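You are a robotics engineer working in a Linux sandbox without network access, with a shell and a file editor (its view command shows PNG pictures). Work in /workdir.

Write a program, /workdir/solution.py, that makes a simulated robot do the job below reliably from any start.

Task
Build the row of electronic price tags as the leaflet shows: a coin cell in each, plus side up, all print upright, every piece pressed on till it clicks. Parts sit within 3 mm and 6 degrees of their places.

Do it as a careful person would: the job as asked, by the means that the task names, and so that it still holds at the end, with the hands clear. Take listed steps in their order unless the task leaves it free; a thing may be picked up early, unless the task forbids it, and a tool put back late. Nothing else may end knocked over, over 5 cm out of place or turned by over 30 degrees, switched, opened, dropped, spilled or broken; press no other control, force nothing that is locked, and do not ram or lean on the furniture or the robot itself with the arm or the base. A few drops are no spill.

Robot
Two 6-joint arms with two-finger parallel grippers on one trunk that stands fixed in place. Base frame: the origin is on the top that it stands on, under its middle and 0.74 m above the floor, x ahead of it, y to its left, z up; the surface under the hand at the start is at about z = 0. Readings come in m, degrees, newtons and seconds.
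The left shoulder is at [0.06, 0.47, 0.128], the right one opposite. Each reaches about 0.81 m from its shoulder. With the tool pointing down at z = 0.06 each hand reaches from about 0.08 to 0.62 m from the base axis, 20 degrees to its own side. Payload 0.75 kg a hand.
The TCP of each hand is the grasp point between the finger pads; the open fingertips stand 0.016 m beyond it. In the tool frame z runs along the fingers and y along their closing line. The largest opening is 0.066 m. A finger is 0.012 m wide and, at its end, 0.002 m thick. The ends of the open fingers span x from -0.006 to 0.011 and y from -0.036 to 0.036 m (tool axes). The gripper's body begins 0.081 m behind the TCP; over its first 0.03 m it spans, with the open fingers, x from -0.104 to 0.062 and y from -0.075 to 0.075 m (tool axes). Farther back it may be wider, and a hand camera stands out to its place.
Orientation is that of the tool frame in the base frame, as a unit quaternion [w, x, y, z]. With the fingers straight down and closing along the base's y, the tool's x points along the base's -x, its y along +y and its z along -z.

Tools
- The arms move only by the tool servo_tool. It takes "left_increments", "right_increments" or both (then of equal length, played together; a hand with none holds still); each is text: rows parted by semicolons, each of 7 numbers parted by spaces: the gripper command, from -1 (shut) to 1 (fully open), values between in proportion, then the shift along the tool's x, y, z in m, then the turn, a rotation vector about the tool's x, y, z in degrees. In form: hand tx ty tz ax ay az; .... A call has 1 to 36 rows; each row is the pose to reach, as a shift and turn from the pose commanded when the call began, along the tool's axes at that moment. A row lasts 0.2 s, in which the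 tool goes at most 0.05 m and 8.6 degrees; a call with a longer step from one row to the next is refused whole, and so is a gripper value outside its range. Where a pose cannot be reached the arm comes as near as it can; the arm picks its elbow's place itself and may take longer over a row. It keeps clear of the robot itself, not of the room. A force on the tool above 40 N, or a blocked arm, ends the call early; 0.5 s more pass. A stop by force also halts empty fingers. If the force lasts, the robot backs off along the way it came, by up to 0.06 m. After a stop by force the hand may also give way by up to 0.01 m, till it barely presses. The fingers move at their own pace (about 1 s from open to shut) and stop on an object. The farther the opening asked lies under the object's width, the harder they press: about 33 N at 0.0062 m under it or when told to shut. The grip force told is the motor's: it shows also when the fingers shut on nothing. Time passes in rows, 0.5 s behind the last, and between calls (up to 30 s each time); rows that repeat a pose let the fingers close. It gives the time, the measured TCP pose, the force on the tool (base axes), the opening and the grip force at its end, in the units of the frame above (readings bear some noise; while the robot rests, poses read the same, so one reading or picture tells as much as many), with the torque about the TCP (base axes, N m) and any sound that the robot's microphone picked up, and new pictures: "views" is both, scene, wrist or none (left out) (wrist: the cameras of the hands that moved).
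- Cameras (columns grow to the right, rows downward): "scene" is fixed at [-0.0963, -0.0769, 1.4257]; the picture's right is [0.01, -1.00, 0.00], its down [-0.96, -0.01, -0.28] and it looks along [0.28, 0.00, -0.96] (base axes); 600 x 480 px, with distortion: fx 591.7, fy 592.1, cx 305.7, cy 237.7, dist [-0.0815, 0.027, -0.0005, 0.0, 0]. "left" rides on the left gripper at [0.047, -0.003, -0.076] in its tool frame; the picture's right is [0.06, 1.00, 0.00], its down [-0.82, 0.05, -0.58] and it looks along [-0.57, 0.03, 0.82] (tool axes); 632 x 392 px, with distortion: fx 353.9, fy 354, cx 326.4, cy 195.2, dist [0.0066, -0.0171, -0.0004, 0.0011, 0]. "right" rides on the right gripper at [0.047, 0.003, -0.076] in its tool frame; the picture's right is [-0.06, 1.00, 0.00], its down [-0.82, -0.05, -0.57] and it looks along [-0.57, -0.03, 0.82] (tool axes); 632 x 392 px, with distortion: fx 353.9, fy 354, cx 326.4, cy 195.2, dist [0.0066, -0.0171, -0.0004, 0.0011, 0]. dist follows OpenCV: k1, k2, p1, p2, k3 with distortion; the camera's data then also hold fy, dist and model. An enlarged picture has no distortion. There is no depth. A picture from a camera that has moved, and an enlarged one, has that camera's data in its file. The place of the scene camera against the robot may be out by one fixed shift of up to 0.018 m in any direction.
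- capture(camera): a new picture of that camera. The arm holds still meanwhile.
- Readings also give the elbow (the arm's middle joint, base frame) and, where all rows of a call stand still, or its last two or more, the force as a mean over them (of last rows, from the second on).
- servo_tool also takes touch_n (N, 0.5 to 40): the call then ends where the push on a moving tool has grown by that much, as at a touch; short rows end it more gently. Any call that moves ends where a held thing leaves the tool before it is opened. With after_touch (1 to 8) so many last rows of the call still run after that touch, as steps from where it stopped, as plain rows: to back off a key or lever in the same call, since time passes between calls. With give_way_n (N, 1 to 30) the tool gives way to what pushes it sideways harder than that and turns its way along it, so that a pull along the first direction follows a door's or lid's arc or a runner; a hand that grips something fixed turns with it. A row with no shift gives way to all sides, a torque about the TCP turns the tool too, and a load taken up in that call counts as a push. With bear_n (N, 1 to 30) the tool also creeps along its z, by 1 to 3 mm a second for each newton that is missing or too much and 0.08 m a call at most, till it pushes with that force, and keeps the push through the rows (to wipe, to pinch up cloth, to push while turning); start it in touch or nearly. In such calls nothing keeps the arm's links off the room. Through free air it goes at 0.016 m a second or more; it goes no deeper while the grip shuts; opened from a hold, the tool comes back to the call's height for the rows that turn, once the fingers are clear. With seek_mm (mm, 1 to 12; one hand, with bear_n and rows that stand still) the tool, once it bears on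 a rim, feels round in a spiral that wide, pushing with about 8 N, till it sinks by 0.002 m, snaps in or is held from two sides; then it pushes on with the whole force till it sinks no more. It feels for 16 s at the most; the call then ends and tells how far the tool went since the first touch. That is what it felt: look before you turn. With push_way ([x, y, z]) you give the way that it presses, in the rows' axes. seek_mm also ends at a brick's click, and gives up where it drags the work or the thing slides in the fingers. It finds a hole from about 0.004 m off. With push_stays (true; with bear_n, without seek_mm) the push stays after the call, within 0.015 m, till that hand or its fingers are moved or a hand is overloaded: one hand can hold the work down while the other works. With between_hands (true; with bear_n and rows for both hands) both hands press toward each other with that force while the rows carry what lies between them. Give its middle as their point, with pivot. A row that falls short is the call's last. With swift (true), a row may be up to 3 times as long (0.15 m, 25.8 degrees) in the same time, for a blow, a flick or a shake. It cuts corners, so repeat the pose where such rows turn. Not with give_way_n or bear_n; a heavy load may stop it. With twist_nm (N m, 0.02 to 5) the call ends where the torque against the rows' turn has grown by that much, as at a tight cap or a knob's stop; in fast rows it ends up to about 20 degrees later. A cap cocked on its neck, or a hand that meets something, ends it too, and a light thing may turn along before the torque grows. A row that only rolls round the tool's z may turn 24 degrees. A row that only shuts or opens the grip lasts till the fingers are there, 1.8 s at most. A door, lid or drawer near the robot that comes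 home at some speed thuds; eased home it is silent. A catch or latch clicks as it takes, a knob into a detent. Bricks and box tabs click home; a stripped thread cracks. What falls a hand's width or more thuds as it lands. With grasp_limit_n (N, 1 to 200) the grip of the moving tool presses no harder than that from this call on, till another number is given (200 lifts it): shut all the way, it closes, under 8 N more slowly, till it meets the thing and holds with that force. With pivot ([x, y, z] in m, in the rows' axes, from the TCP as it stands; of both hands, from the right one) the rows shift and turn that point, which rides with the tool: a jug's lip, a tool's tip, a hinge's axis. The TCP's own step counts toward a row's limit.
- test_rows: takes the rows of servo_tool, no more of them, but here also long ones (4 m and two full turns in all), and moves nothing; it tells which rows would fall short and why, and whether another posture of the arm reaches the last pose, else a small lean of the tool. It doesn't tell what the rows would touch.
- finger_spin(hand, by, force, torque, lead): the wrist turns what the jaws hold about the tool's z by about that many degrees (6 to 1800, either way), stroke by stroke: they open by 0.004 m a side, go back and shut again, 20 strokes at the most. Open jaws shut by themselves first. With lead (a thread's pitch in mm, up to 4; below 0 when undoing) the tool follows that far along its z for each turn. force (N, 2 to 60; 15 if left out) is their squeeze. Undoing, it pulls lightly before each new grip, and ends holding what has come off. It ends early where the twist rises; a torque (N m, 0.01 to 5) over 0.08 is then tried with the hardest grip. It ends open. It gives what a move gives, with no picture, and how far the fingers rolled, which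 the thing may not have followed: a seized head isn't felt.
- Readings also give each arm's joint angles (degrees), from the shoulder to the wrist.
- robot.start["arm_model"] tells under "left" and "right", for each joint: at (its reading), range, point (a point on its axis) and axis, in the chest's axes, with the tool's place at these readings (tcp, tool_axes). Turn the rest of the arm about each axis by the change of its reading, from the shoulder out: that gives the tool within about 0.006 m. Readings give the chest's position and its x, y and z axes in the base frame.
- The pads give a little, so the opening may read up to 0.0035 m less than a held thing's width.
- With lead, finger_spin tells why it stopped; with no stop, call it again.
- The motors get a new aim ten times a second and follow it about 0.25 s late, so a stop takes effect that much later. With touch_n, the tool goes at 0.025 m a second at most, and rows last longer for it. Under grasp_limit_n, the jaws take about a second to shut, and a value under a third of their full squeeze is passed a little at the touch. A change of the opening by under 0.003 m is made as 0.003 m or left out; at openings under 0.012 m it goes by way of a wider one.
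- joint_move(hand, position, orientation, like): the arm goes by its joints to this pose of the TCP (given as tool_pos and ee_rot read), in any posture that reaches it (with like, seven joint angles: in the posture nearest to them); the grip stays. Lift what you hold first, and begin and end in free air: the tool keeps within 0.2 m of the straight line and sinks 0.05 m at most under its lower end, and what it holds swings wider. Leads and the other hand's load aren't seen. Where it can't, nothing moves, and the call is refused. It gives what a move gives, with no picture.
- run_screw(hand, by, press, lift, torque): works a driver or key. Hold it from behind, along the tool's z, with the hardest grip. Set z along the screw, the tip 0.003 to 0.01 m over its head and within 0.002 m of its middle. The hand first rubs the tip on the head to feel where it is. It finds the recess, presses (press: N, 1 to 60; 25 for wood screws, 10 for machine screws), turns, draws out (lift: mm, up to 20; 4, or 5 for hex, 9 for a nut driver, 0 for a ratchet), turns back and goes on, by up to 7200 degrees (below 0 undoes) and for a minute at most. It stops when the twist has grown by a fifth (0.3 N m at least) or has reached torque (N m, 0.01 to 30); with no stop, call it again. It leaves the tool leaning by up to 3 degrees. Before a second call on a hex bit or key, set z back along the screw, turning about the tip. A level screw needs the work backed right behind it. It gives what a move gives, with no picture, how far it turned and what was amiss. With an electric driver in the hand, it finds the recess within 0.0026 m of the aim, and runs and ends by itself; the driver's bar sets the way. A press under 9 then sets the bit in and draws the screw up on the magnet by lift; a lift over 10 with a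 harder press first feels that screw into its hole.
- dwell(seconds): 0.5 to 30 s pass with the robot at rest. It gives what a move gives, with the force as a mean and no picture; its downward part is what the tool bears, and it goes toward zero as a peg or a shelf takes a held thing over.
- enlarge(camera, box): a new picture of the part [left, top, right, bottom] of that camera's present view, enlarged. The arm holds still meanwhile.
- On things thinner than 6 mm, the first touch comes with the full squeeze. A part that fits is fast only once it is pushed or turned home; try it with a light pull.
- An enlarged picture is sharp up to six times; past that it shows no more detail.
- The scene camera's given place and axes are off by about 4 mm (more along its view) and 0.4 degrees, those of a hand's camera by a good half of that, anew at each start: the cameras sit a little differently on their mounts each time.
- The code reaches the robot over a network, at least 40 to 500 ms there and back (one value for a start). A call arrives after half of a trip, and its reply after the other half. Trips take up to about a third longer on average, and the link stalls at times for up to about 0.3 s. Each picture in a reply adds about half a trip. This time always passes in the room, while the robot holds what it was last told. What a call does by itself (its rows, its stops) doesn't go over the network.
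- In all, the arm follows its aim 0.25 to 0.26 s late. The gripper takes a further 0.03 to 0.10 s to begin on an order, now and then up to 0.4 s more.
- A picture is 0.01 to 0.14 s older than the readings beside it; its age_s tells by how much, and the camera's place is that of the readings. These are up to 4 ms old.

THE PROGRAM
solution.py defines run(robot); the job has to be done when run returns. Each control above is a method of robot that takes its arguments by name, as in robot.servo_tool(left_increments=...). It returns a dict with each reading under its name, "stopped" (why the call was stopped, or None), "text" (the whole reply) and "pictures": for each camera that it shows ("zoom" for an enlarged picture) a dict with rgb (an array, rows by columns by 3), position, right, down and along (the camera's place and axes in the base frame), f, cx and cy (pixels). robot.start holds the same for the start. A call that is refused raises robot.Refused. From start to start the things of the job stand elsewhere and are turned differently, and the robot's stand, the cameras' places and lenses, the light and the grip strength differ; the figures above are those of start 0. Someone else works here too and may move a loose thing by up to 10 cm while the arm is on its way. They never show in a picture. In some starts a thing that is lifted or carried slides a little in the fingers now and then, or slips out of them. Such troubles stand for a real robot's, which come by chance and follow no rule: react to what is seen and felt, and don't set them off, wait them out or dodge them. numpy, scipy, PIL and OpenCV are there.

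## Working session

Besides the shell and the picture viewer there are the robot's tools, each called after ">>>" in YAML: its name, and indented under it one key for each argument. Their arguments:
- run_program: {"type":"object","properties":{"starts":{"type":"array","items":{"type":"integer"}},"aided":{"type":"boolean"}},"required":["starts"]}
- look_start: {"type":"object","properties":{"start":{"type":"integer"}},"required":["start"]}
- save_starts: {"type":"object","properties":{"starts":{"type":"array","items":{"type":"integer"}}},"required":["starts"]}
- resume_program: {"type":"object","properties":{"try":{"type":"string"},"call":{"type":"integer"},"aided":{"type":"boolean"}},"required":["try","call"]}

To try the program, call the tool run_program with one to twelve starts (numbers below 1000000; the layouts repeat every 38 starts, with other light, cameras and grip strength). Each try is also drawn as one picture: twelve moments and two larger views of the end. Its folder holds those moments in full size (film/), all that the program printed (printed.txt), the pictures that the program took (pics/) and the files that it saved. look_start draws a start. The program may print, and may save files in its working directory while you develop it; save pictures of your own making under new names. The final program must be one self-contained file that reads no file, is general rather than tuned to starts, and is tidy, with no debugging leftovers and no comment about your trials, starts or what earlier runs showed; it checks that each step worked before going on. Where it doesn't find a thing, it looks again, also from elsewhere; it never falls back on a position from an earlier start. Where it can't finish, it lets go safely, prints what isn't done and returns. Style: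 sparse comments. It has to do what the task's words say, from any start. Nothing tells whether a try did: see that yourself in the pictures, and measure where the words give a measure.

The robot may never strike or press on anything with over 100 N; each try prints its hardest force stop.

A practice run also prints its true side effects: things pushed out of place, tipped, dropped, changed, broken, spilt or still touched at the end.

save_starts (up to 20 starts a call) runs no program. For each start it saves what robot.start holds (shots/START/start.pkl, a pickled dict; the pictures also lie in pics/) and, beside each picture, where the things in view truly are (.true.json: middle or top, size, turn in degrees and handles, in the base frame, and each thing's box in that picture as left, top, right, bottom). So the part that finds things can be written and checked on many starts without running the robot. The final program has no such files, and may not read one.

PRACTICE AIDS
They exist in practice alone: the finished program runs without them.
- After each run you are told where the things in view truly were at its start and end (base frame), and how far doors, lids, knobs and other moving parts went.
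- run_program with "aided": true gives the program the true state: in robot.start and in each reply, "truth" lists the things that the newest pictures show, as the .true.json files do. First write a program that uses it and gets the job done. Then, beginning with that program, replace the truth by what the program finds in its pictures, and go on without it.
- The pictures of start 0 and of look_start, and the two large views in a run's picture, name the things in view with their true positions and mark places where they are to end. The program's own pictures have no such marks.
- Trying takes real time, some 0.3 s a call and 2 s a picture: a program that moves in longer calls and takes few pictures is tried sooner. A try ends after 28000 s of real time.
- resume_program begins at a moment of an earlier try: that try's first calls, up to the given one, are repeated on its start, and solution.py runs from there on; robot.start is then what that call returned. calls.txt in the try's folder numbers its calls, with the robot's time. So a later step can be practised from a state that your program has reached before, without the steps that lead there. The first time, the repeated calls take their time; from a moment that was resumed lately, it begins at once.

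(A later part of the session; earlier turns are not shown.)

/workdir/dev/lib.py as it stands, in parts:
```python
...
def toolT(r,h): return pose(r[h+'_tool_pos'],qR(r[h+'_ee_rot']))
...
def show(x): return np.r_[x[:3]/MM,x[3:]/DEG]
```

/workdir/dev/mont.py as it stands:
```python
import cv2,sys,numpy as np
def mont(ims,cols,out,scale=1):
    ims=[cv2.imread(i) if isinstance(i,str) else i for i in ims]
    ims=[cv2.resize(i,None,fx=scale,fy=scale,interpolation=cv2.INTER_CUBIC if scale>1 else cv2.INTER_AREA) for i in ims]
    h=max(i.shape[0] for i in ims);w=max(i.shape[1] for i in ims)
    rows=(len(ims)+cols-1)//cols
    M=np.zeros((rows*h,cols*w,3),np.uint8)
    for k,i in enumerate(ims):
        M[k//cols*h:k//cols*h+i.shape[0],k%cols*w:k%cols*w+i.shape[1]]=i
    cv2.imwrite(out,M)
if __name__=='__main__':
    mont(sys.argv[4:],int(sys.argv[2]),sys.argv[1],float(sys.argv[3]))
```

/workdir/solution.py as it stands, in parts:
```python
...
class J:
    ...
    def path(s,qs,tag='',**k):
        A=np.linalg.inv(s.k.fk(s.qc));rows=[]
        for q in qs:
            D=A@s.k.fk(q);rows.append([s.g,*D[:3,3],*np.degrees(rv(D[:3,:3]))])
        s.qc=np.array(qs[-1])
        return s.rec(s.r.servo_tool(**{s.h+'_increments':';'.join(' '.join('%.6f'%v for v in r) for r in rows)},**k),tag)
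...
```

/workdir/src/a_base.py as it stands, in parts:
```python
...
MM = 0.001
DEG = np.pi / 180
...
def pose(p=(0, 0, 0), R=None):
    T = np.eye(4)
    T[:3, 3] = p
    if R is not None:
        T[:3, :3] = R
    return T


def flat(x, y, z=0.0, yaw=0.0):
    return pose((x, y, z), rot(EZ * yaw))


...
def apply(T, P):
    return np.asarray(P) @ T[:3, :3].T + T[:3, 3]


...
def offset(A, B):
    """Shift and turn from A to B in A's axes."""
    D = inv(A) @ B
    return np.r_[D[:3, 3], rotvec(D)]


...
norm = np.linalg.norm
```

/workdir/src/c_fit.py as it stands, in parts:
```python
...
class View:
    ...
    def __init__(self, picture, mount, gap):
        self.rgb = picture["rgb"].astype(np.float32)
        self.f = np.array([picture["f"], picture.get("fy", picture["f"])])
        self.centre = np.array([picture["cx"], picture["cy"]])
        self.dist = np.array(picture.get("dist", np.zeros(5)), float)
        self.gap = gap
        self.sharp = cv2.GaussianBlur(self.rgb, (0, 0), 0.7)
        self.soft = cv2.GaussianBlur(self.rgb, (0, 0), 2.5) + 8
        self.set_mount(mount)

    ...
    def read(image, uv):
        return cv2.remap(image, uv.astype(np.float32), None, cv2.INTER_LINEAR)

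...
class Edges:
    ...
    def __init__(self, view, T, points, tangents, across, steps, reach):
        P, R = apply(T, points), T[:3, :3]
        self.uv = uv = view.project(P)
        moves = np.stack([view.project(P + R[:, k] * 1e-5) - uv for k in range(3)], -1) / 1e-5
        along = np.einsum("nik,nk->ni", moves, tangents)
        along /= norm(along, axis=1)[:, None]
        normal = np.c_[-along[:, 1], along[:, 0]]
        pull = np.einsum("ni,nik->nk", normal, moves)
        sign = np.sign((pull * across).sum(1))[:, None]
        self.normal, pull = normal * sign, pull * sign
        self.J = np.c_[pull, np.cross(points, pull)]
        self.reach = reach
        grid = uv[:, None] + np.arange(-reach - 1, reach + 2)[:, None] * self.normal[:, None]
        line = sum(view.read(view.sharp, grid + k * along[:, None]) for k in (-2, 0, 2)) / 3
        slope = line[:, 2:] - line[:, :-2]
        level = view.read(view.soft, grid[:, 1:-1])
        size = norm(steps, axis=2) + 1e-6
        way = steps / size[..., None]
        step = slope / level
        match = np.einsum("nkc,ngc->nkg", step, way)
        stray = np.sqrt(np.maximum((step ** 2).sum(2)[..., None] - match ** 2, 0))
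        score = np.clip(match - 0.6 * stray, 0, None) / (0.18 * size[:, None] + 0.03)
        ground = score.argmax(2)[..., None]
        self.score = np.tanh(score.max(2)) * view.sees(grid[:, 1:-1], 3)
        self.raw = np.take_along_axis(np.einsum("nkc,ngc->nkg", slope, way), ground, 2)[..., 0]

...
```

View /workdir/dev/m.png

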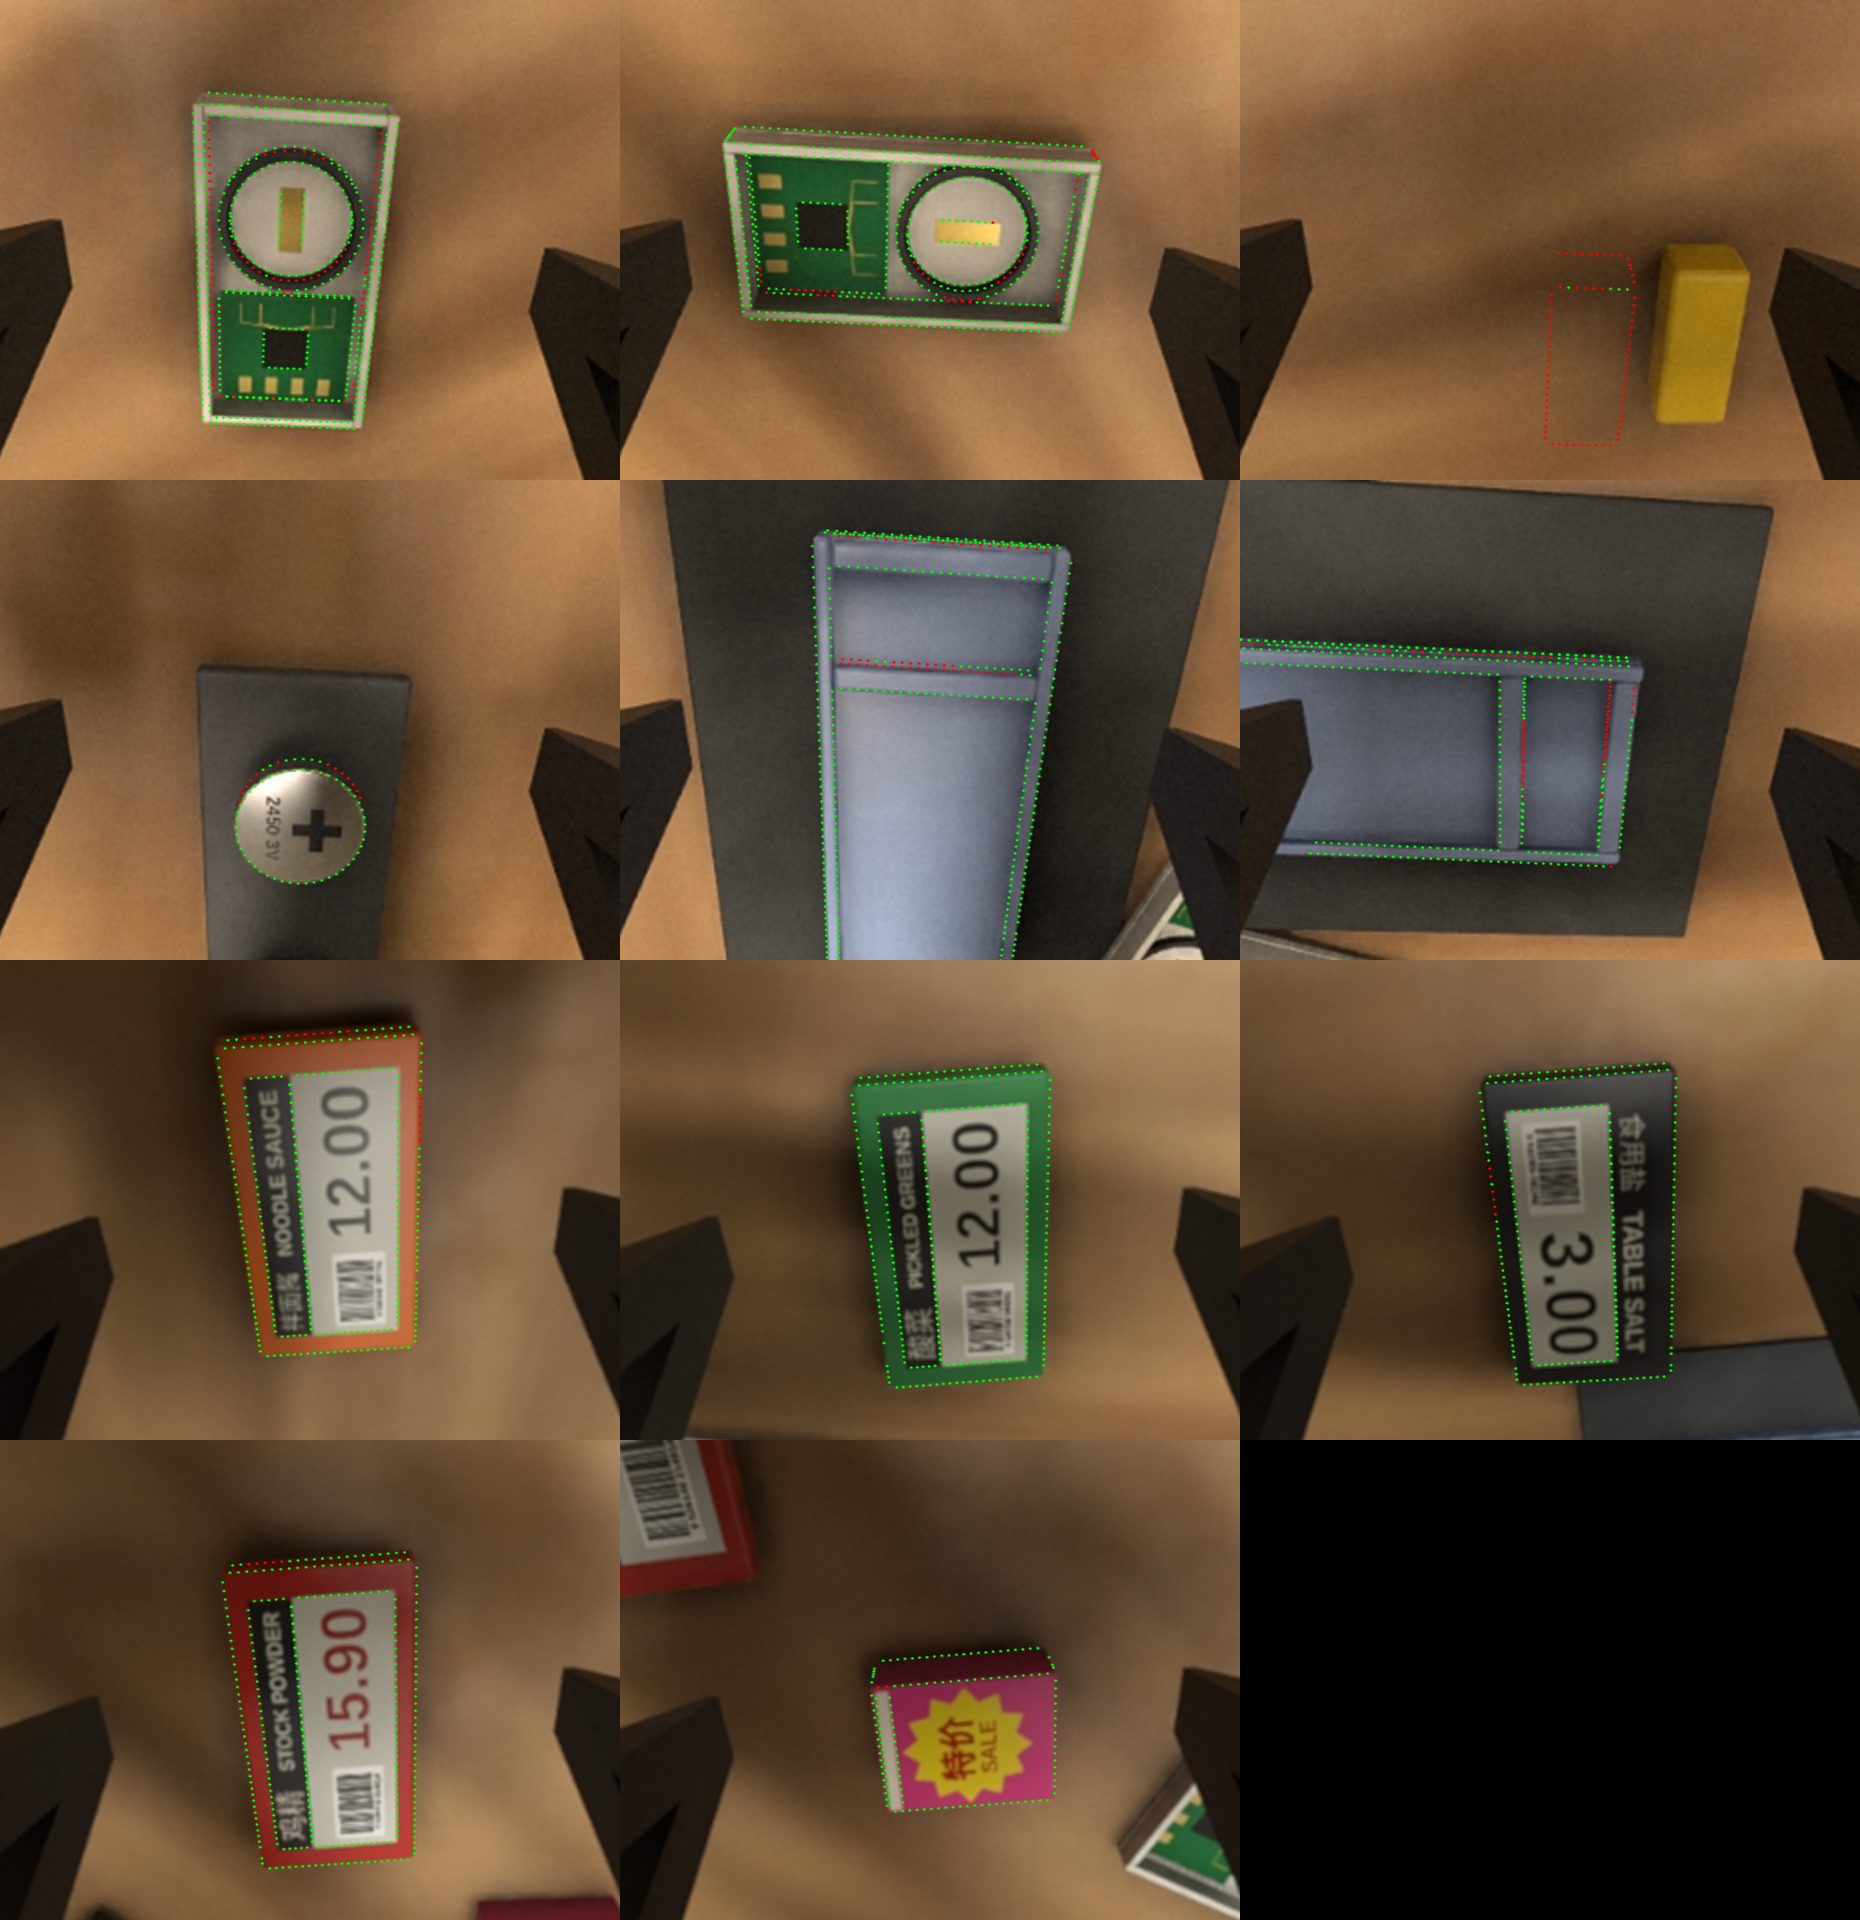

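```bash
cd /workdir; sed -i 's/level = view.read(view.soft, grid\[:, 1:-1\])/level = view.read(view.soft, grid[:, 1:-1]) + 8/; s/(0, 0), 2.5) + 8/(0, 0), 2.5)/' src/c_fit.py
cat > dev/karm.py <<'E'
def rz(a):
    c, s = np.cos(a), np.sin(a)
    return np.array([[c, -s, 0], [s, c, 0], [0, 0, 1]])


def ry(a):
    c, s = np.cos(a), np.sin(a)
    return np.array([[c, 0, s], [0, 1, 0], [-s, 0, c]])


class Linkage:
    LOW = np.array([-170, -100, 16, -170, -100, -172]) * DEG
    HIGH = np.array([170, 68, 175, 170, 123, 172]) * DEG

    def __init__(self, start, hand):
        model = start["arm_model"][hand]
        points = np.array(model["point"] + [model["tcp"]])[[1, 3, 5, 7]]
        links = np.diff(points, axis=0)
        self.shoulder = points[0] + start["chest position"]
        self.upper, self.fore, self.hand = norm(links, axis=1)
        self.crank = np.arccos(links[0, 2] / self.upper) - model["at"][1] * DEG

    def forward(self, q):
        waist = rz(q[0])
        forearm = waist @ ry(q[1] + q[2])
        R = forearm @ rz(q[3]) @ ry(q[4]) @ rz(q[5])
        elbow = self.shoulder + waist @ ry(q[1] + self.crank)[:, 2] * self.upper
        return pose(elbow + forearm[:, 2] * self.fore + R[:, 2] * self.hand, R)

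    def inverse(self, T):
        w = T[:3, 3] - T[:3, 2] * self.hand - self.shoulder
        d, a, b = norm(w), self.upper, self.fore
        bend = np.arccos(np.clip((d * d - a * a - b * b) / (2 * a * b), -1, 1))
        lift = np.arctan2(np.hypot(w[0], w[1]), w[2]) - np.arctan2(b * np.sin(bend), a + b * np.cos(bend))
        waist = np.arctan2(w[1], w[0])
        W = (rz(waist) @ ry(lift + bend)).T @ T[:3, :3]
        return np.array([waist, lift - self.crank, bend + self.crank, np.arctan2(W[1, 2], W[0, 2]),
                         np.arccos(np.clip(W[2, 2], -1, 1)), np.arctan2(W[2, 1], -W[2, 0])])
E
cat > dev/rec.py <<'E'


import pickle as _pk, time as _tm
class _Rec:
    def __init__(s,robot):
        s._r=robot;s.start=robot.start;s.Refused=robot.Refused;s._n=0;s._sz=0;s._f=None;s._put('start',{},robot.start)
    def _put(s,name,k,r):
        r=dict(r)
        if 'pictures' in r: r['pictures']={c:{**p,'rgb':cv2.imencode('.png',p['rgb'])[1]} for c,p in r['pictures'].items()}
        s.note(name,k,r)
    def note(s,name,k,r=None):
        if s._f is None or s._f.tell()>30e6:
            s._f=open('rec%02d.pkl'%s._n,'wb');s._n+=1
        _pk.dump((name,k,r),s._f);s._f.flush()
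    def __getattr__(s,name):
        def f(**k):
            r=getattr(s._r,name)(**k);s._put(name,k,r);return r
        return f
_run=run
def run(robot):
    global NOTE
    r=_Rec(robot);NOTE=r.note
    _run(r)
E
cat >> dev/lib.py <<'E'
def load(d):
    out=[]
    for f in sorted(glob.glob(d+'/rec*.pkl')):
        with open(f,'rb') as fh:
            while True:
                try: out.append(pickle.load(fh))
                except EOFError: break
    return out
def pic(r,c):
    p=r['pictures'][c];return {**p,'rgb':cv2.imdecode(p['rgb'],1)}
def rundir(n): return glob.glob('/workdir/runs/%03d_*'%n)[0]
E
cat > dev/e4.py <<'E'
def readT(r,h):
    q=r[h+'_ee_rot'];return pose(r[h+'_tool_pos'],Rotation.from_quat([*q[1:],q[0]]).as_matrix())
class A0:
    def __init__(s,robot,h):
        s.r,s.h=robot,h;s.k=Linkage(robot.start,h);s.q=s.k.inverse(readT(robot.start,h));s.g=1
    def rows(s,q1):
        k=s.k;A,B=k.forward(s.q),k.forward(q1)
        cyl=lambda T:np.array([np.arctan2(*(T[:3,3]-k.shoulder)[1::-1]),norm((T[:3,3]-k.shoulder)[:2]),T[2,3]])
        a,b=cyl(A),cyl(B);n=int(max(norm(A[:3,3]-B[:3,3])/.03,np.abs(q1-s.q).sum()/(8*DEG)))+1
        out=[]
        for i in range(1,n+1):
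            T=k.forward(s.q+(q1-s.q)*i/n);c=a+(b-a)*i/n
            T[:3,3]=[k.shoulder[0]+c[1]*np.cos(c[0]),k.shoulder[1]+c[1]*np.sin(c[0]),c[2]];out.append(T)
        return out
    def go(s,T,**kw):
        q1=s.k.inverse(T);Ts=s.rows(q1);cur=s.k.forward(s.q)
        for i in range(0,len(Ts),36):
            ch=Ts[i:i+36];rows=[]
            for T in ch:
                o=offset(cur,T);rows.append(' '.join('%.6f'%v for v in [s.g,*o[:3],*(o[3:]/DEG)]))
            r=s.r.servo_tool(**{s.h+'_increments':';'.join(rows)},**(kw if i+36>=len(Ts) else {}));cur=ch[-1]
        s.q=q1
        e=offset(T,readT(r,s.h))
        if norm(e[:3])>.015 or r['stopped']:print(s.h,'off',(e[:3]/MM).round(),(e[3:]/DEG).round(),(q1/DEG).round(),r['text'][:200])
        return r
def run(robot):
    for h,sg in(('left',-1),('right',1)):
        a=A0(robot,h)
        T=a.k.forward(a.q);T[2,3]=max(T[2,3],.27);a.go(T)
    arms={}
    for h,sg in(('left',-1),('right',1)):
        a=arms[h]=A0(robot,h)
        T=pose([.3,-sg*.47,.26],ry(np.pi));q=Rotation.from_matrix(T[:3,:3]).as_quat()
        robot.joint_move(hand=h,position=list(T[:3,3]),orientation=[q[3],*q[:3]]);a.q=a.k.inverse(T)
    for h,sg in(('left',-1),('right',1)):
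        a=arms[h]
        for az,r in((0,.33),(30,.33),(58,.33),(80,.27),(50,.5),(20,.48)):
            R=rz(sg*az*DEG)@ry(150*DEG)@rz(sg*168*DEG)
            a.go(pose(a.k.shoulder*[1,1,0]+rz(sg*az*DEG)@[r,0,.30],R),views='wrist')
        a.go(pose([.28,-sg*.45,.25],rz(-sg*90*DEG)@ry(np.pi)))
        tr=robot.start['truth']
        rail=[t for t in tr if t['name']=='tag rail']
        if rail and rail[0]['centre'][0]>.2:
            c=rail[0]['centre'];yaw=(rail[0]['yaw']%180-180)*DEG
            for d,z in((.185,.12),(.135,.07),(.135,.04),(.057,.04)):
                p=apply(flat(c[0],c[1],0,yaw),[sg*d,0,z]);T=pose(p,rz(yaw+(0 if sg<0 else np.pi))@ry(np.pi));q=a.k.inverse(T)
                if np.all((q>a.k.LOW)&(q<a.k.HIGH)) and p[0]<.42:a.go(T,views='wrist')
            T=a.k.forward(a.q);T[2,3]=max(T[2,3],.09);a.go(T)
        a.go(pose([.28,-sg*.45,.25],rz(-sg*90*DEG)@ry(np.pi)))
E
cat src/a_base.py dev/karm.py dev/e4.py dev/rec.py > solution.py; python3 - <<'E'
import sys;sys.path.insert(0,'dev')
from lib import *
exec(open('dev/karm.py').read())
d=pickle.load(open('shots/3/start.pkl','rb'))
for h in('left','right'):
    k=Linkage(d,h);q=k.inverse(toolT(d,h));print(q/DEG,d[h+'_joint angles'],k.upper,k.fore,k.hand,k.crank/DEG,show(offset(k.forward(q),toolT(d,h))))
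    sg=1 if h=='right' else -1
    for az,r in((0,.33),(80,.27),(50,.5)):
        print(k.inverse(pose(k.shoulder*[1,1,0]+rz(sg*az*DEG)@[r,0,.30],rz(sg*az*DEG)@ry(150*DEG)@rz(sg*168*DEG)))/DEG)
    print(k.inverse(pose([.28,-sg*.45,.25],rz(-sg*90*DEG)@ry(np.pi)))/DEG,k.inverse(pose([.38,-sg*.1,.05],rz(-np.pi/2+(0 if sg<0 else np.pi))@ry(np.pi)))/DEG)
E
```

```text
[-63.35  34.26  43.4   -0.04 103.77 -62.79] [63.3, 34.2, 0.0, 43.5, 0.0, 103.7, 62.8] 0.30588403031214295 0.3000549949592574 0.19976511206914985 11.216651258052176 [ 0.  0. -0.  0. -0.  0.]
[   0.    -23.74  104.85    0.     68.89 -168.  ]
[ -80.    -34.89  112.41   -0.     72.49 -168.  ]
[ -50.      9.     69.86   -0.     71.14 -168.  ]
[ -5.22 -26.03 111.05   0.    94.98 -95.22] [-49.17  31.46  78.64  -0.    69.9   40.83]
[22.11 -2.27 86.72 -0.04 96.68 21.99] [22.1, -2.2, 0.0, 86.6, 0.0, 96.7, 21.9] 0.3058958482882695 0.300008016559558 0.19973885450757947 11.215566412604817 [ 0.  0. -0. -0. -0. -0.]
[  0.   -23.73 104.84   0.    68.89 168.  ]
[ 80.   -34.88 112.41   0.    72.48 168.  ]
[ 50.     9.01  69.85   0.    71.14 168.  ]
[  5.17 -26.02 111.05  -0.    94.97  95.17] [ 49.15  31.44  78.68   0.    69.88 -40.85]
```

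>>> run_program:
  starts: [0,2,3,5,9,12,13,17,19,25,31,34]
  aided: true

```text
start 0: the program ran to its end; ended at 96 s after 31 calls; force stops 0; side effects: none; picture: runs/009_start0/film.png
truly, at the start (base frame, m): tag rail middle [0.383, -0.052, 0.007], turned -92.0 degrees; coin cell middle [0.261, 0.078, 0.016], turned -85.0 degrees; coin cell middle [0.266, 0.028, 0.016], turned -85.0 degrees; coin cell middle [0.27, -0.022, 0.016], turned -85.0 degrees; coin cell middle [0.274, -0.071, 0.016], turned -85.0 degrees; end stop middle [0.173, 0.005, 0.008], turned -115.0 degrees; tag back middle [0.428, 0.277, 0.006], turned -83.0 degrees; noodle sauce tag front middle [0.255, -0.454, 0.005], turned 165.0 degrees; tag back middle [0.118, 0.196, 0.006], turned 153.0 degrees; pickled greens tag front middle [0.234, -0.349, 0.005], turned 151.0 degrees; sale flag middle [0.255, -0.266, 0.008], turned 105.0 degrees; tag back middle [0.274, 0.255, 0.006], turned -49.0 degrees; stock powder tag front middle [0.446, -0.45, 0.005], turned 175.0 degrees; tag back middle [0.128, 0.31, 0.006], turned -36.0 degrees; table salt tag front middle [0.141, -0.194, 0.005], turned 8.0 degrees; end stop middle [0.287, -0.137, 0.008], turned 32.0 degrees
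truly, at the end (base frame, m): tag rail middle [0.383, -0.052, 0.007], turned -92.0 degrees; coin cell middle [0.261, 0.078, 0.016], turned -85.0 degrees; coin cell middle [0.266, 0.028, 0.016], turned -85.0 degrees; coin cell middle [0.27, -0.022, 0.016], turned -85.0 degrees; coin cell middle [0.274, -0.071, 0.016], turned -85.0 degrees; end stop middle [0.173, 0.005, 0.008], turned -115.0 degrees; tag back middle [0.428, 0.277, 0.006], turned -83.0 degrees; noodle sauce tag front middle [0.255, -0.454, 0.005], turned 165.0 degrees; tag back middle [0.118, 0.196, 0.006], turned 153.0 degrees; pickled greens tag front middle [0.234, -0.349, 0.005], turned 151.0 degrees; sale flag middle [0.255, -0.266, 0.008], turned 105.0 degrees; tag back middle [0.274, 0.255, 0.006], turned -49.0 degrees; stock powder tag front middle [0.446, -0.45, 0.005], turned 175.0 degrees; tag back middle [0.128, 0.31, 0.006], turned -36.0 degrees; table salt tag front middle [0.141, -0.194, 0.005], turned 8.0 degrees; end stop middle [0.287, -0.137, 0.008], turned 32.0 degrees
left off [-5. -0. 15.] [-0. -2.  0.] [ -20.    5.   75.    0.   70. -168.] time_s: 24.7
left_tool_pos: [0.5146, 0.3061, 0.2844]
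left_ee_rot: [0.016, 0.933, -0.268, 0.241]
left_force: [9.4, -4.0, 4.2]
left_wrist_torque: [0.0, 0.11, -0.04]
left_finger_gap: 0.066
left_grasp_for
left off [ 5. -1. 18.] [ 1.  2. -0.] [-55.  50.  38.  -0.  93.  37.] time_s: 43.6
left_tool_pos: [0.384, 0.0102, 0.0721]
left_ee_rot: [-0.018, 0.719, 0.695, 0.003]
left_force: [-5.6, 9.3, -2.2]
left_wrist_torque: [-0.06, -0.02, -0.07]
left_finger_gap: 0.066
left_grasp_
right off [-4. -4. 14.] [ 0. -2. -0.] [ 20.   5.  75.  -0.  70. 168.] time_s: 70.2
left_tool_pos: [0.2799, 0.4501, 0.2463]
left_ee_rot: [-0.006, -0.705, 0.709, 0.008]
left_force: [1.8, -1.2, 0.6]
left_wrist_torque: [0.01, -0.02, -0.07]
left_finger_gap: 0.066
left_grasp_
right off [ 5.  2. 21.] [-2.  2. -0.] [ 48.  28.  77.   0.  75. -40.] time_s: 88.1
left_tool_pos: [0.2796, 0.4504, 0.2465]
left_ee_rot: [-0.005, -0.705, 0.709, 0.009]
left_force: [1.3, 0.6, -0.1]
left_wrist_torque: [-0.02, -0.04, -0.04]
left_finger_gap: 0.066
left_grasp

start 2: the program ran to its end; ended at 96 s after 31 calls; force stops 0; side effects: none; picture: runs/009_start2/film.png
truly, at the start (base frame, m): tag rail middle [0.372, -0.082, 0.007], turned -91.0 degrees; coin cell middle [0.277, 0.057, 0.016], turned -94.0 degrees; coin cell middle [0.273, 0.007, 0.016], turned -94.0 degrees; coin cell middle [0.27, -0.042, 0.016], turned -94.0 degrees; coin cell middle [0.266, -0.092, 0.016], turned -94.0 degrees; end stop middle [0.172, -0.03, 0.008], turned 148.0 degrees; tag back middle [0.103, 0.165, 0.006], turned -65.0 degrees; noodle sauce tag front middle [0.145, -0.293, 0.005], turned -108.0 degrees; tag back middle [0.479, 0.339, 0.006], turned -88.0 degrees; pickled greens tag front middle [0.17, -0.166, 0.005], turned -90.0 degrees; sale flag middle [0.465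, -0.06, 0.008], turned 53.0 degrees; tag back middle [0.351, 0.409, 0.006], turned -8.0 degrees; stock powder tag front middle [0.45, -0.229, 0.006], turned 162.0 degrees; tag back middle [0.223, 0.145, 0.006], turned -144.0 degrees; table salt tag front middle [0.222, -0.552, 0.005], turned -34.0 degrees; end stop middle [0.478, -0.37, 0.008], turned -175.0 degrees
truly, at the end (base frame, m): tag rail middle [0.372, -0.082, 0.007], turned -91.0 degrees; coin cell middle [0.277, 0.057, 0.016], turned -94.0 degrees; coin cell middle [0.273, 0.007, 0.016], turned -94.0 degrees; coin cell middle [0.27, -0.042, 0.016], turned -94.0 degrees; coin cell middle [0.266, -0.092, 0.016], turned -94.0 degrees; end stop middle [0.172, -0.03, 0.008], turned 148.0 degrees; tag back middle [0.103, 0.165, 0.006], turned -65.0 degrees; noodle sauce tag front middle [0.145, -0.293, 0.005], turned -108.0 degrees; tag back middle [0.479, 0.339, 0.006], turned -88.0 degrees; pickled greens tag front middle [0.17, -0.166, 0.005], turned -90.0 degrees; sale flag middle [0.465, -0.06, 0.008], turned 53.0 degrees; tag back middle [0.351, 0.409, 0.006], turned -8.0 degrees; stock powder tag front middle [0.45, -0.229, 0.006], turned 162.0 degrees; tag back middle [0.223, 0.145, 0.006], turned -144.0 degrees; table salt tag front middle [0.222, -0.552, 0.005], turned -34.0 degrees; end stop middle [0.478, -0.37, 0.008], turned -175.0 degrees
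right off [-5. -4. 15.] [ 1. -2. -0.] [ 20.   5.  75.   0.  70. 168.] time_s: 71.3
left_tool_pos: [0.2799, 0.449, 0.246]
left_ee_rot: [-0.006, -0.705, 0.709, 0.006]
left_force: [2.7, -0.9, 1.2]
left_wrist_torque: [-0.01, -0.1, -0.04]
left_finger_gap: 0.0661
left_grasp_f
right off [ 6.  2. 19.] [-2.  2. -0.] [ 47.  22.  86.   0.  72. -42.] time_s: 88.8
left_tool_pos: [0.2796, 0.4493, 0.246]
left_ee_rot: [-0.006, -0.706, 0.708, 0.006]
left_force: [1.3, 0.3, 0.7]
left_wrist_torque: [-0.02, -0.05, -0.02]
left_finger_gap: 0.0661
left_grasp_

start 3: the program ran to its end; ended at 62 s after 20 calls; force stops 0; side effects: none; picture: runs/009_start3/film.png
truly, at the start (base frame, m): tag rail middle [0.117, 0.003, 0.004], turned -92.0 degrees; coin cell middle [0.203, 0.135, 0.016], turned -89.0 degrees; coin cell middle [0.204, 0.085, 0.016], turned -89.0 degrees; coin cell middle [0.205, 0.035, 0.016], turned -89.0 degrees; coin cell middle [0.206, -0.015, 0.016], turned -89.0 degrees; end stop middle [0.431, 0.05, 0.008], turned -82.0 degrees; tag back middle [0.312, 0.304, 0.006], turned -74.0 degrees; noodle sauce tag front middle [0.433, -0.056, 0.005], turned -115.0 degrees; tag back middle [0.304, 0.464, 0.006], turned -82.0 degrees; pickled greens tag front middle [0.231, -0.246, 0.005], turned 175.0 degrees; sale flag middle [0.285, -0.369, 0.008], turned 99.0 degrees; tag back middle [0.216, 0.397, 0.006], turned -139.0 degrees; stock powder tag front middle [0.426, -0.218, 0.005], turned 83.0 degrees; tag back middle [0.301, -0.021, 0.009], turned -161.0 degrees; table salt tag front middle [0.413, -0.341, 0.005], turned 26.0 degrees; end stop middle [0.237, -0.423, 0.008], turned -58.0 degrees
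truly, at the end (base frame, m): tag rail middle [0.117, 0.003, 0.004], turned -92.0 degrees; coin cell middle [0.203, 0.135, 0.016], turned -89.0 degrees; coin cell middle [0.204, 0.085, 0.016], turned -89.0 degrees; coin cell middle [0.205, 0.035, 0.016], turned -89.0 degrees; coin cell middle [0.206, -0.015, 0.016], turned -89.0 degrees; end stop middle [0.431, 0.05, 0.008], turned -82.0 degrees; tag back middle [0.312, 0.304, 0.006], turned -74.0 degrees; noodle sauce tag front middle [0.433, -0.056, 0.005], turned -115.0 degrees; tag back middle [0.304, 0.464, 0.006], turned -82.0 degrees; pickled greens tag front middle [0.231, -0.246, 0.005], turned 175.0 degrees; sale flag middle [0.285, -0.369, 0.008], turned 99.0 degrees; tag back middle [0.216, 0.397, 0.006], turned -139.0 degrees; stock powder tag front middle [0.426, -0.218, 0.005], turned 83.0 degrees; tag back middle [0.301, -0.021, 0.009], turned -161.0 degrees; table salt tag front middle [0.413, -0.341, 0.005], turned 26.0 degrees; end stop middle [0.237, -0.423, 0.008], turned -58.0 degrees
right off [ 7. 62. 23.] [-5. -2. 10.] [ 80. -35. 112.   0.  72. 168.] time_s: 47.5
left_tool_pos: [0.2797, 0.4485, 0.2477]
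left_ee_rot: [0.006, 0.709, -0.705, -0.005]
left_force: [-0.4, -1.4, 0.1]
left_wrist_torque: [0.03, -0.03, 0.04]
left_finger_gap: 0.0659
left_grasp
right off [-5. 90. 23.] [-6. -3. 10.] [ 50.   9.  70.   0.  71. 168.] time_s: 51.6
left_tool_pos: [0.2798, 0.4485, 0.2477]
left_ee_rot: [0.005, 0.709, -0.705, -0.005]
left_force: [0.6, -1.3, -0.6]
left_wrist_torque: [0.03, 0.01, 0.04]
left_finger_gap: 0.0659
left_grasp_
right off [-8. 71. 23.] [-5. -3.  9.] [ 20.   5.  75.   0.  70. 168.] time_s: 54.7
left_tool_pos: [0.2798, 0.4485, 0.2478]
left_ee_rot: [0.005, 0.709, -0.705, -0.005]
left_force: [-0.9, -1.3, 0.2]
left_wrist_torque: [0.04, -0.01, 0.04]
left_finger_gap: 0.0659
left_grasp
right off [-11.  13.   4.] [ 1. -0. 12.] [  5. -26. 111.  -0.  95.  95.] time_s: 60.4
left_tool_pos: [0.2798, 0.4485, 0.2478]
left_ee_rot: [0.005, 0.709, -0.705, -0.005]
left_force: [0.2, -0.8, -0.4]
left_wrist_torque: [0.02, 0.02, 0.0]
left_finger_gap: 0.0659
left_grasp_f
right off [-11.  13.   4.] [ 1. -0. 12.] [  5. -26. 111.  -0.  95.  95.] time_s: 61.5
left_tool_pos: [0.2798, 0.4485, 0.2478]
left_ee_rot: [0.005, 0.709, -0.705, -0.005]
left_force: [-1.0, -0.8, -0.1]
left_mean force: [0.09, -0.07, -0.11]
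left_wrist_torque: [0.02, 0.01, 0.

start 5: the program ran to its end; ended at 103 s after 30 calls; force stops 0; side effects: none; picture: runs/009_start5/film.png
truly, at the start (base frame, m): tag rail middle [0.286, 0.001, 0.007], turned -89.0 degrees; coin cell middle [0.175, 0.061, 0.016], turned -85.0 degrees; coin cell middle [0.179, 0.011, 0.016], turned -85.0 degrees; coin cell middle [0.183, -0.038, 0.016], turned -85.0 degrees; coin cell middle [0.188, -0.088, 0.016], turned -85.0 degrees; end stop middle [0.191, 0.464, 0.008], turned 89.0 degrees; tag back middle [0.179, 0.246, 0.006], turned 6.0 degrees; noodle sauce tag front middle [0.361, -0.035, 0.006], turned -14.0 degrees; tag back middle [-0.014, 0.154, 0.006], turned -143.0 degrees; pickled greens tag front middle [0.031, -0.21, 0.005], turned -104.0 degrees; sale flag middle [0.142, -0.304, 0.008], turned 38.0 degrees; tag back middle [0.284, 0.308, 0.006], turned 51.0 degrees; stock powder tag front middle [0.225, -0.466, 0.005], turned 31.0 degrees; tag back middle [0.373, 0.409, 0.006], turned -167.0 degrees; table salt tag front middle [0.376, -0.194, 0.005], turned 64.0 degrees; end stop middle [0.325, -0.336, 0.008], turned 53.0 degrees
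truly, at the end (base frame, m): tag rail middle [0.286, 0.001, 0.007], turned -89.0 degrees; coin cell middle [0.175, 0.061, 0.016], turned -85.0 degrees; coin cell middle [0.179, 0.011, 0.016], turned -85.0 degrees; coin cell middle [0.183, -0.038, 0.016], turned -85.0 degrees; coin cell middle [0.188, -0.088, 0.016], turned -85.0 degrees; end stop middle [0.191, 0.464, 0.008], turned 89.0 degrees; tag back middle [0.179, 0.246, 0.006], turned 6.0 degrees; noodle sauce tag front middle [0.361, -0.035, 0.006], turned -14.0 degrees; tag back middle [-0.014, 0.154, 0.006], turned -143.0 degrees; pickled greens tag front middle [0.031, -0.21, 0.005], turned -104.0 degrees; sale flag middle [0.142, -0.304, 0.008], turned 38.0 degrees; tag back middle [0.284, 0.308, 0.006], turned 51.0 degrees; stock powder tag front middle [0.225, -0.466, 0.005], turned 31.0 degrees; tag back middle [0.373, 0.409, 0.006], turned -167.0 degrees; table salt tag front middle [0.376, -0.194, 0.005], turned 64.0 degrees; end stop middle [0.325, -0.336, 0.008], turned 53.0 degrees
]
left_finger_gap: 0.0659
left_grasp_fo
right off [-9. 87. 19.] [-5. -3.  9.] [ 50.  -5.  84.   0.  71. 168.] time_s: 71.3
left_tool_pos: [0.2809, 0.4488, 0.2447]
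left_ee_rot: [-0.006, -0.704, 0.71, 0.009]
left_force: [1.6, 0.0, 0.8]
left_wrist_torque: [0.02, 0.09, -0.03]
left_finger_gap: 0.0659
left_grasp_fo
right off [-7. 69. 20.] [-5. -3.  9.] [ 20. -10.  90.  -0.  70. 168.] time_s: 74.3
left_tool_pos: [0.2808, 0.4488, 0.2446]
left_ee_rot: [-0.006, -0.704, 0.71, 0.009]
left_force: [0.7, 0.3, 0.7]
left_wrist_torque: [-0.01, 0.06, -0.04]
left_finger_gap: 0.0659
left_grasp_f
right off [-13.  13.   2.] [ 1. -1. 11.] [  5. -40. 125.  -0.  95.  95.] time_s: 80.1
left_tool_pos: [0.2808, 0.4488, 0.2446]
left_ee_rot: [-0.006, -0.704, 0.71, 0.009]
left_force: [1.5, -0.4, 0.2]
left_wrist_torque: [0.0, 0.08, -0.02]
left_finger_gap: 0.0659
left_grasp_fo
right off [ 27. -59.   7.] [-1.  1. 12.] [ 51. -10. 120.   0.  70. -40.] time_s: 87.4
left_tool_pos: [0.2808, 0.4488, 0.2446]
left_ee_rot: [-0.006, -0.704, 0.71, 0.008]
left_force: [-0.1, -0.4, 0.8]
left_wrist_torque: [0.01, 0.06, -0.02]
left_finger_gap: 0.0659
left_grasp_
right off [ 30. -68.   7.] [-1.  1. 11.] [ 56.   1. 115.   0.  64. -35.] time_s: 89.4
left_tool_pos: [0.2808, 0.4488, 0.2446]
left_ee_rot: [-0.006, -0.704, 0.71, 0.008]
left_force: [0.9, 0.3, 0.2]
left_wrist_torque: [-0.02, 0.05, -0.01]
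left_finger_gap: 0.0659
left_grasp_f
right off [ 26. -73.   3.] [-0.  1. 12.] [ 56.   4. 118.   0.  59. -35.] time_s: 91.0
left_tool_pos: [0.2808, 0.4488, 0.2446]
left_ee_rot: [-0.006, -0.704, 0.71, 0.008]
left_force: [1.3, -0.5, 0.6]
left_wrist_torque: [0.0, 0.01, -0.03]
left_finger_gap: 0.0659
left_grasp_fo
right off [ 31. -85.   9.] [-1.  1. 11.] [ 61.  15.  99.   0.  66. -30.] time_s: 93.3
left_tool_pos: [0.2808, 0.4488, 0.2447]
left_ee_rot: [-0.006, -0.704, 0.71, 0.008]
left_force: [0.2, -0.4, 1.0]
left_wrist_torque: [0.04, 0.04, -0.01]
left_finger_gap: 0.0659
left_grasp_f
right off [ 32. -84.  24.] [-2.  3. 11.] [ 61.  11.  95.   0.  74. -30.] time_s: 95.0
left_tool_pos: [0.2808, 0.4488, 0.2447]
left_ee_rot: [-0.006, -0.704, 0.71, 0.008]
left_force: [0.6, 0.3, 0.2]
left_wrist_torque: [0.02, 0.06, 0.0]
left_finger_gap: 0.0659
left_grasp_forc
right off [-12.  14.   2.] [ 1. -0. 11.] [  5. -40. 125.  -0.  95.  95.] time_s: 103.1
left_tool_pos: [0.2808, 0.4488, 0.2447]
left_ee_rot: [-0.006, -0.704, 0.71, 0.008]
left_force: [0.9, 0.4, -0.2]
left_wrist_torque: [-0.04, 0.01, 0.01]
left_finger_gap: 0.0659
left_grasp_

start 9: the program ran to its end; ended at 101 s after 32 calls; force stops 0; side effects: none; picture: runs/009_start9/film.png
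truly, at the start (base frame, m): tag rail middle [0.383, -0.019, 0.007], turned -88.0 degrees; coin cell middle [0.225, 0.135, 0.016], turned -82.0 degrees; coin cell middle [0.232, 0.086, 0.016], turned -82.0 degrees; coin cell middle [0.239, 0.036, 0.016], turned -82.0 degrees; coin cell middle [0.247, -0.013, 0.016], turned -82.0 degrees; end stop middle [0.315, 0.155, 0.01], turned -68.0 degrees; tag back middle [0.304, 0.299, 0.006], turned 173.0 degrees; noodle sauce tag front middle [0.207, -0.239, 0.005], turned -25.0 degrees; tag back middle [0.344, 0.459, 0.006], turned -73.0 degrees; pickled greens tag front middle [0.16, -0.1, 0.005], turned 22.0 degrees; sale flag middle [0.516, -0.022, 0.008], turned -12.0 degrees; tag back middle [0.462, 0.431, 0.006], turned 160.0 degrees; stock powder tag front middle [0.318, -0.238, 0.006], turned -103.0 degrees; tag back middle [0.455, 0.103, 0.007], turned 70.0 degrees; table salt tag front middle [0.106, -0.189, 0.005], turned -177.0 degrees; end stop middle [0.331, -0.023, 0.011], turned -11.0 degrees
truly, at the end (base frame, m): tag rail middle [0.383, -0.019, 0.007], turned -88.0 degrees; coin cell middle [0.225, 0.135, 0.016], turned -82.0 degrees; coin cell middle [0.232, 0.086, 0.016], turned -82.0 degrees; coin cell middle [0.239, 0.036, 0.016], turned -82.0 degrees; coin cell middle [0.247, -0.013, 0.016], turned -82.0 degrees; end stop middle [0.315, 0.155, 0.01], turned -68.0 degrees; noodle sauce tag front middle [0.207, -0.239, 0.005], turned -25.0 degrees; tag back middle [0.344, 0.459, 0.006], turned -73.0 degrees; pickled greens tag front middle [0.16, -0.1, 0.005], turned 22.0 degrees; sale flag middle [0.516, -0.022, 0.008], turned -12.0 degrees; tag back middle [0.462, 0.431, 0.006], turned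 160.0 degrees; stock powder tag front middle [0.318, -0.238, 0.006], turned -103.0 degrees; tag back middle [0.455, 0.103, 0.007], turned 70.0 degrees; table salt tag front middle [0.106, -0.189, 0.005], turned -177.0 degrees; end stop middle [0.331, -0.023, 0.011], turned -11.0 degrees; price tag chart middle [0.621, -0.277, 0.133], turned -90.0 degrees
.0]
left_finger_gap: 0.066
left_grasp_f
right off [-6. 93. 20.] [-6. -3. 10.] [ 50.   9.  70.   0.  71. 168.] time_s: 69.5
left_tool_pos: [0.2803, 0.4484, 0.2463]
left_ee_rot: [-0.004, -0.704, 0.71, 0.007]
left_force: [-0.3, 0.8, -1.9]
left_wrist_torque: [-0.03, -0.09, -0.02]
left_finger_gap: 0.066
left_grasp
right off [-8. 73. 21.] [-6. -3. 10.] [ 20.   5.  75.  -0.  70. 168.] time_s: 72.1
left_tool_pos: [0.2803, 0.4484, 0.2463]
left_ee_rot: [-0.004, -0.703, 0.711, 0.007]
left_force: [-1.2, 0.7, -1.1]
left_wrist_torque: [-0.03, -0.08, 0.01]
left_finger_gap: 0.066
left_grasp
right off [-13.  14.   5.] [ 1. -0. 13.] [  5. -26. 111.  -0.  95.  95.] time_s: 77.6
left_tool_pos: [0.2804, 0.4484, 0.2464]
left_ee_rot: [-0.004, -0.703, 0.711, 0.007]
left_force: [-0.9, 0.0, -0.7]
left_wrist_torque: [-0.06, -0.06, -0.02]
left_finger_gap: 0.066
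left_gras
right off [ 49. -57.   8.] [-1.  1. 13.] [ 39.  15.  91.   0.  74. -53.] time_s: 85.1
left_tool_pos: [0.2804, 0.4484, 0.2465]
left_ee_rot: [-0.004, -0.703, 0.711, 0.007]
left_force: [-0.9, -0.3, -0.9]
left_wrist_torque: [-0.02, -0.05, 0.01]
left_finger_gap: 0.066
left_gras
right off [ 50. -65.   8.] [-1.  1. 12.] [ 44.  24.  87.   0.  69. -48.] time_s: 86.7
left_tool_pos: [0.2804, 0.4484, 0.2465]
left_ee_rot: [-0.004, -0.703, 0.711, 0.007]
left_force: [-1.1, 0.1, 0.1]
left_wrist_torque: [-0.03, 0.0, 0.01]
left_finger_gap: 0.066
left_grasp_fo
right off [ 47. -71.   3.] [-0.  0. 12.] [ 44.  26.  90.   0.  64. -48.] time_s: 88.0
left_tool_pos: [0.2805, 0.4484, 0.2465]
left_ee_rot: [-0.004, -0.703, 0.711, 0.007]
left_force: [-0.2, 0.0, 0.3]
left_wrist_torque: [0.0, -0.03, -0.01]
left_finger_gap: 0.066
left_grasp_f
right off [ 54. -85.   9.] [-1.  1. 12.] [ 50.  36.  72.   0.  72. -42.] time_s: 90.2
left_tool_pos: [0.2805, 0.4484, 0.2465]
left_ee_rot: [-0.004, -0.703, 0.711, 0.007]
left_force: [-0.2, 0.7, -1.0]
left_wrist_torque: [-0.06, -0.01, -0.02]
left_finger_gap: 0.066
left_gras
right off [ 53. -85.  26.] [-2.  2. 12.] [ 50.  34.  67.   0.  79. -42.] time_s: 91.5
left_tool_pos: [0.2805, 0.4484, 0.2465]
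left_ee_rot: [-0.004, -0.703, 0.711, 0.007]
left_force: [-0.8, 0.3, -0.3]
left_wrist_torque: [0.0, -0.09, -0.06]
left_finger_gap: 0.066
left_grasp_
right off [-13.  14.   5.] [ 0. -0. 12.] [  5. -26. 111.  -0.  95.  95.] time_s: 100.6
left_tool_pos: [0.2805, 0.4484, 0.2465]
left_ee_rot: [-0.004, -0.703, 0.711, 0.007]
left_force: [-1.0, 0.3, -0.1]
left_wrist_torque: [-0.02, -0.04, 0.04]
left_finger_gap: 0.066
left_gras

start 12: the program ran to its end; ended at 94 s after 31 calls; force stops 0; side effects: none; picture: runs/009_start12/film.png
truly, at the start (base frame, m): tag rail middle [0.23, -0.04, 0.007], turned -91.0 degrees; coin cell middle [0.12, 0.098, 0.016], turned -95.0 degrees; coin cell middle [0.116, 0.048, 0.016], turned -95.0 degrees; coin cell middle [0.111, -0.001, 0.016], turned -95.0 degrees; coin cell middle [0.107, -0.051, 0.016], turned -95.0 degrees; end stop middle [0.031, 0.179, 0.008], turned 98.0 degrees; tag back middle [0.29, 0.248, 0.006], turned 41.0 degrees; noodle sauce tag front middle [0.219, -0.349, 0.005], turned -131.0 degrees; tag back middle [0.014, 0.276, 0.006], turned 130.0 degrees; pickled greens tag front middle [0.336, -0.528, 0.005], turned -24.0 degrees; sale flag middle [0.215, -0.48, 0.008], turned -32.0 degrees; tag back middle [0.174, 0.241, 0.006], turned -76.0 degrees; stock powder tag front middle [0.089, -0.203, 0.005], turned 172.0 degrees; tag back middle [0.318, 0.355, 0.006], turned 166.0 degrees; table salt tag front middle [0.008, -0.304, 0.005], turned -145.0 degrees; end stop middle [0.324, -0.209, 0.008], turned 116.0 degrees
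truly, at the end (base frame, m): tag rail middle [0.23, -0.04, 0.007], turned -91.0 degrees; coin cell middle [0.12, 0.098, 0.016], turned -95.0 degrees; coin cell middle [0.116, 0.048, 0.016], turned -95.0 degrees; coin cell middle [0.111, -0.001, 0.016], turned -95.0 degrees; coin cell middle [0.107, -0.051, 0.016], turned -95.0 degrees; end stop middle [0.031, 0.179, 0.008], turned 98.0 degrees; tag back middle [0.29, 0.248, 0.006], turned 41.0 degrees; noodle sauce tag front middle [0.219, -0.349, 0.005], turned -131.0 degrees; tag back middle [0.014, 0.276, 0.006], turned 130.0 degrees; pickled greens tag front middle [0.336, -0.528, 0.005], turned -24.0 degrees; sale flag middle [0.215, -0.48, 0.008], turned -32.0 degrees; tag back middle [0.174, 0.241, 0.006], turned -76.0 degrees; stock powder tag front middle [0.089, -0.203, 0.005], turned 172.0 degrees; tag back middle [0.318, 0.355, 0.006], turned 166.0 degrees; table salt tag front middle [0.008, -0.304, 0.005], turned -145.0 degrees; end stop middle [0.324, -0.209, 0.008], turned 116.0 degrees
left off [ 6. -0. 21.] [ 1.  3. -0.] [-69.  28.  76.  -0.  76.  22.] time_s: 42.0
left_tool_pos: [0.231, 0.023, 0.0694]
left_ee_rot: [-0.023, 0.712, 0.702, 0.011]
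left_force: [-0.1, -0.4, -5.2]
left_wrist_torque: [-0.1, 0.0, -0.05]
left_finger_gap: 0.0659
left_grasp_fo
right off [ 7.  1. 16.] [-1.  2. -0.] [ 66.  14.  98.   0.  68. -23.] time_s: 86.7
left_tool_pos: [0.2794, 0.4499, 0.2466]
left_ee_rot: [-0.005, -0.705, 0.709, 0.006]
left_force: [0.7, -0.8, -0.5]
left_wrist_torque: [0.01, -0.04, -0.06]
left_finger_gap: 0.0659
left_gras

start 13: the program ran to its end; ended at 99 s after 31 calls; force stops 0; side effects: none; picture: runs/009_start13/film.png
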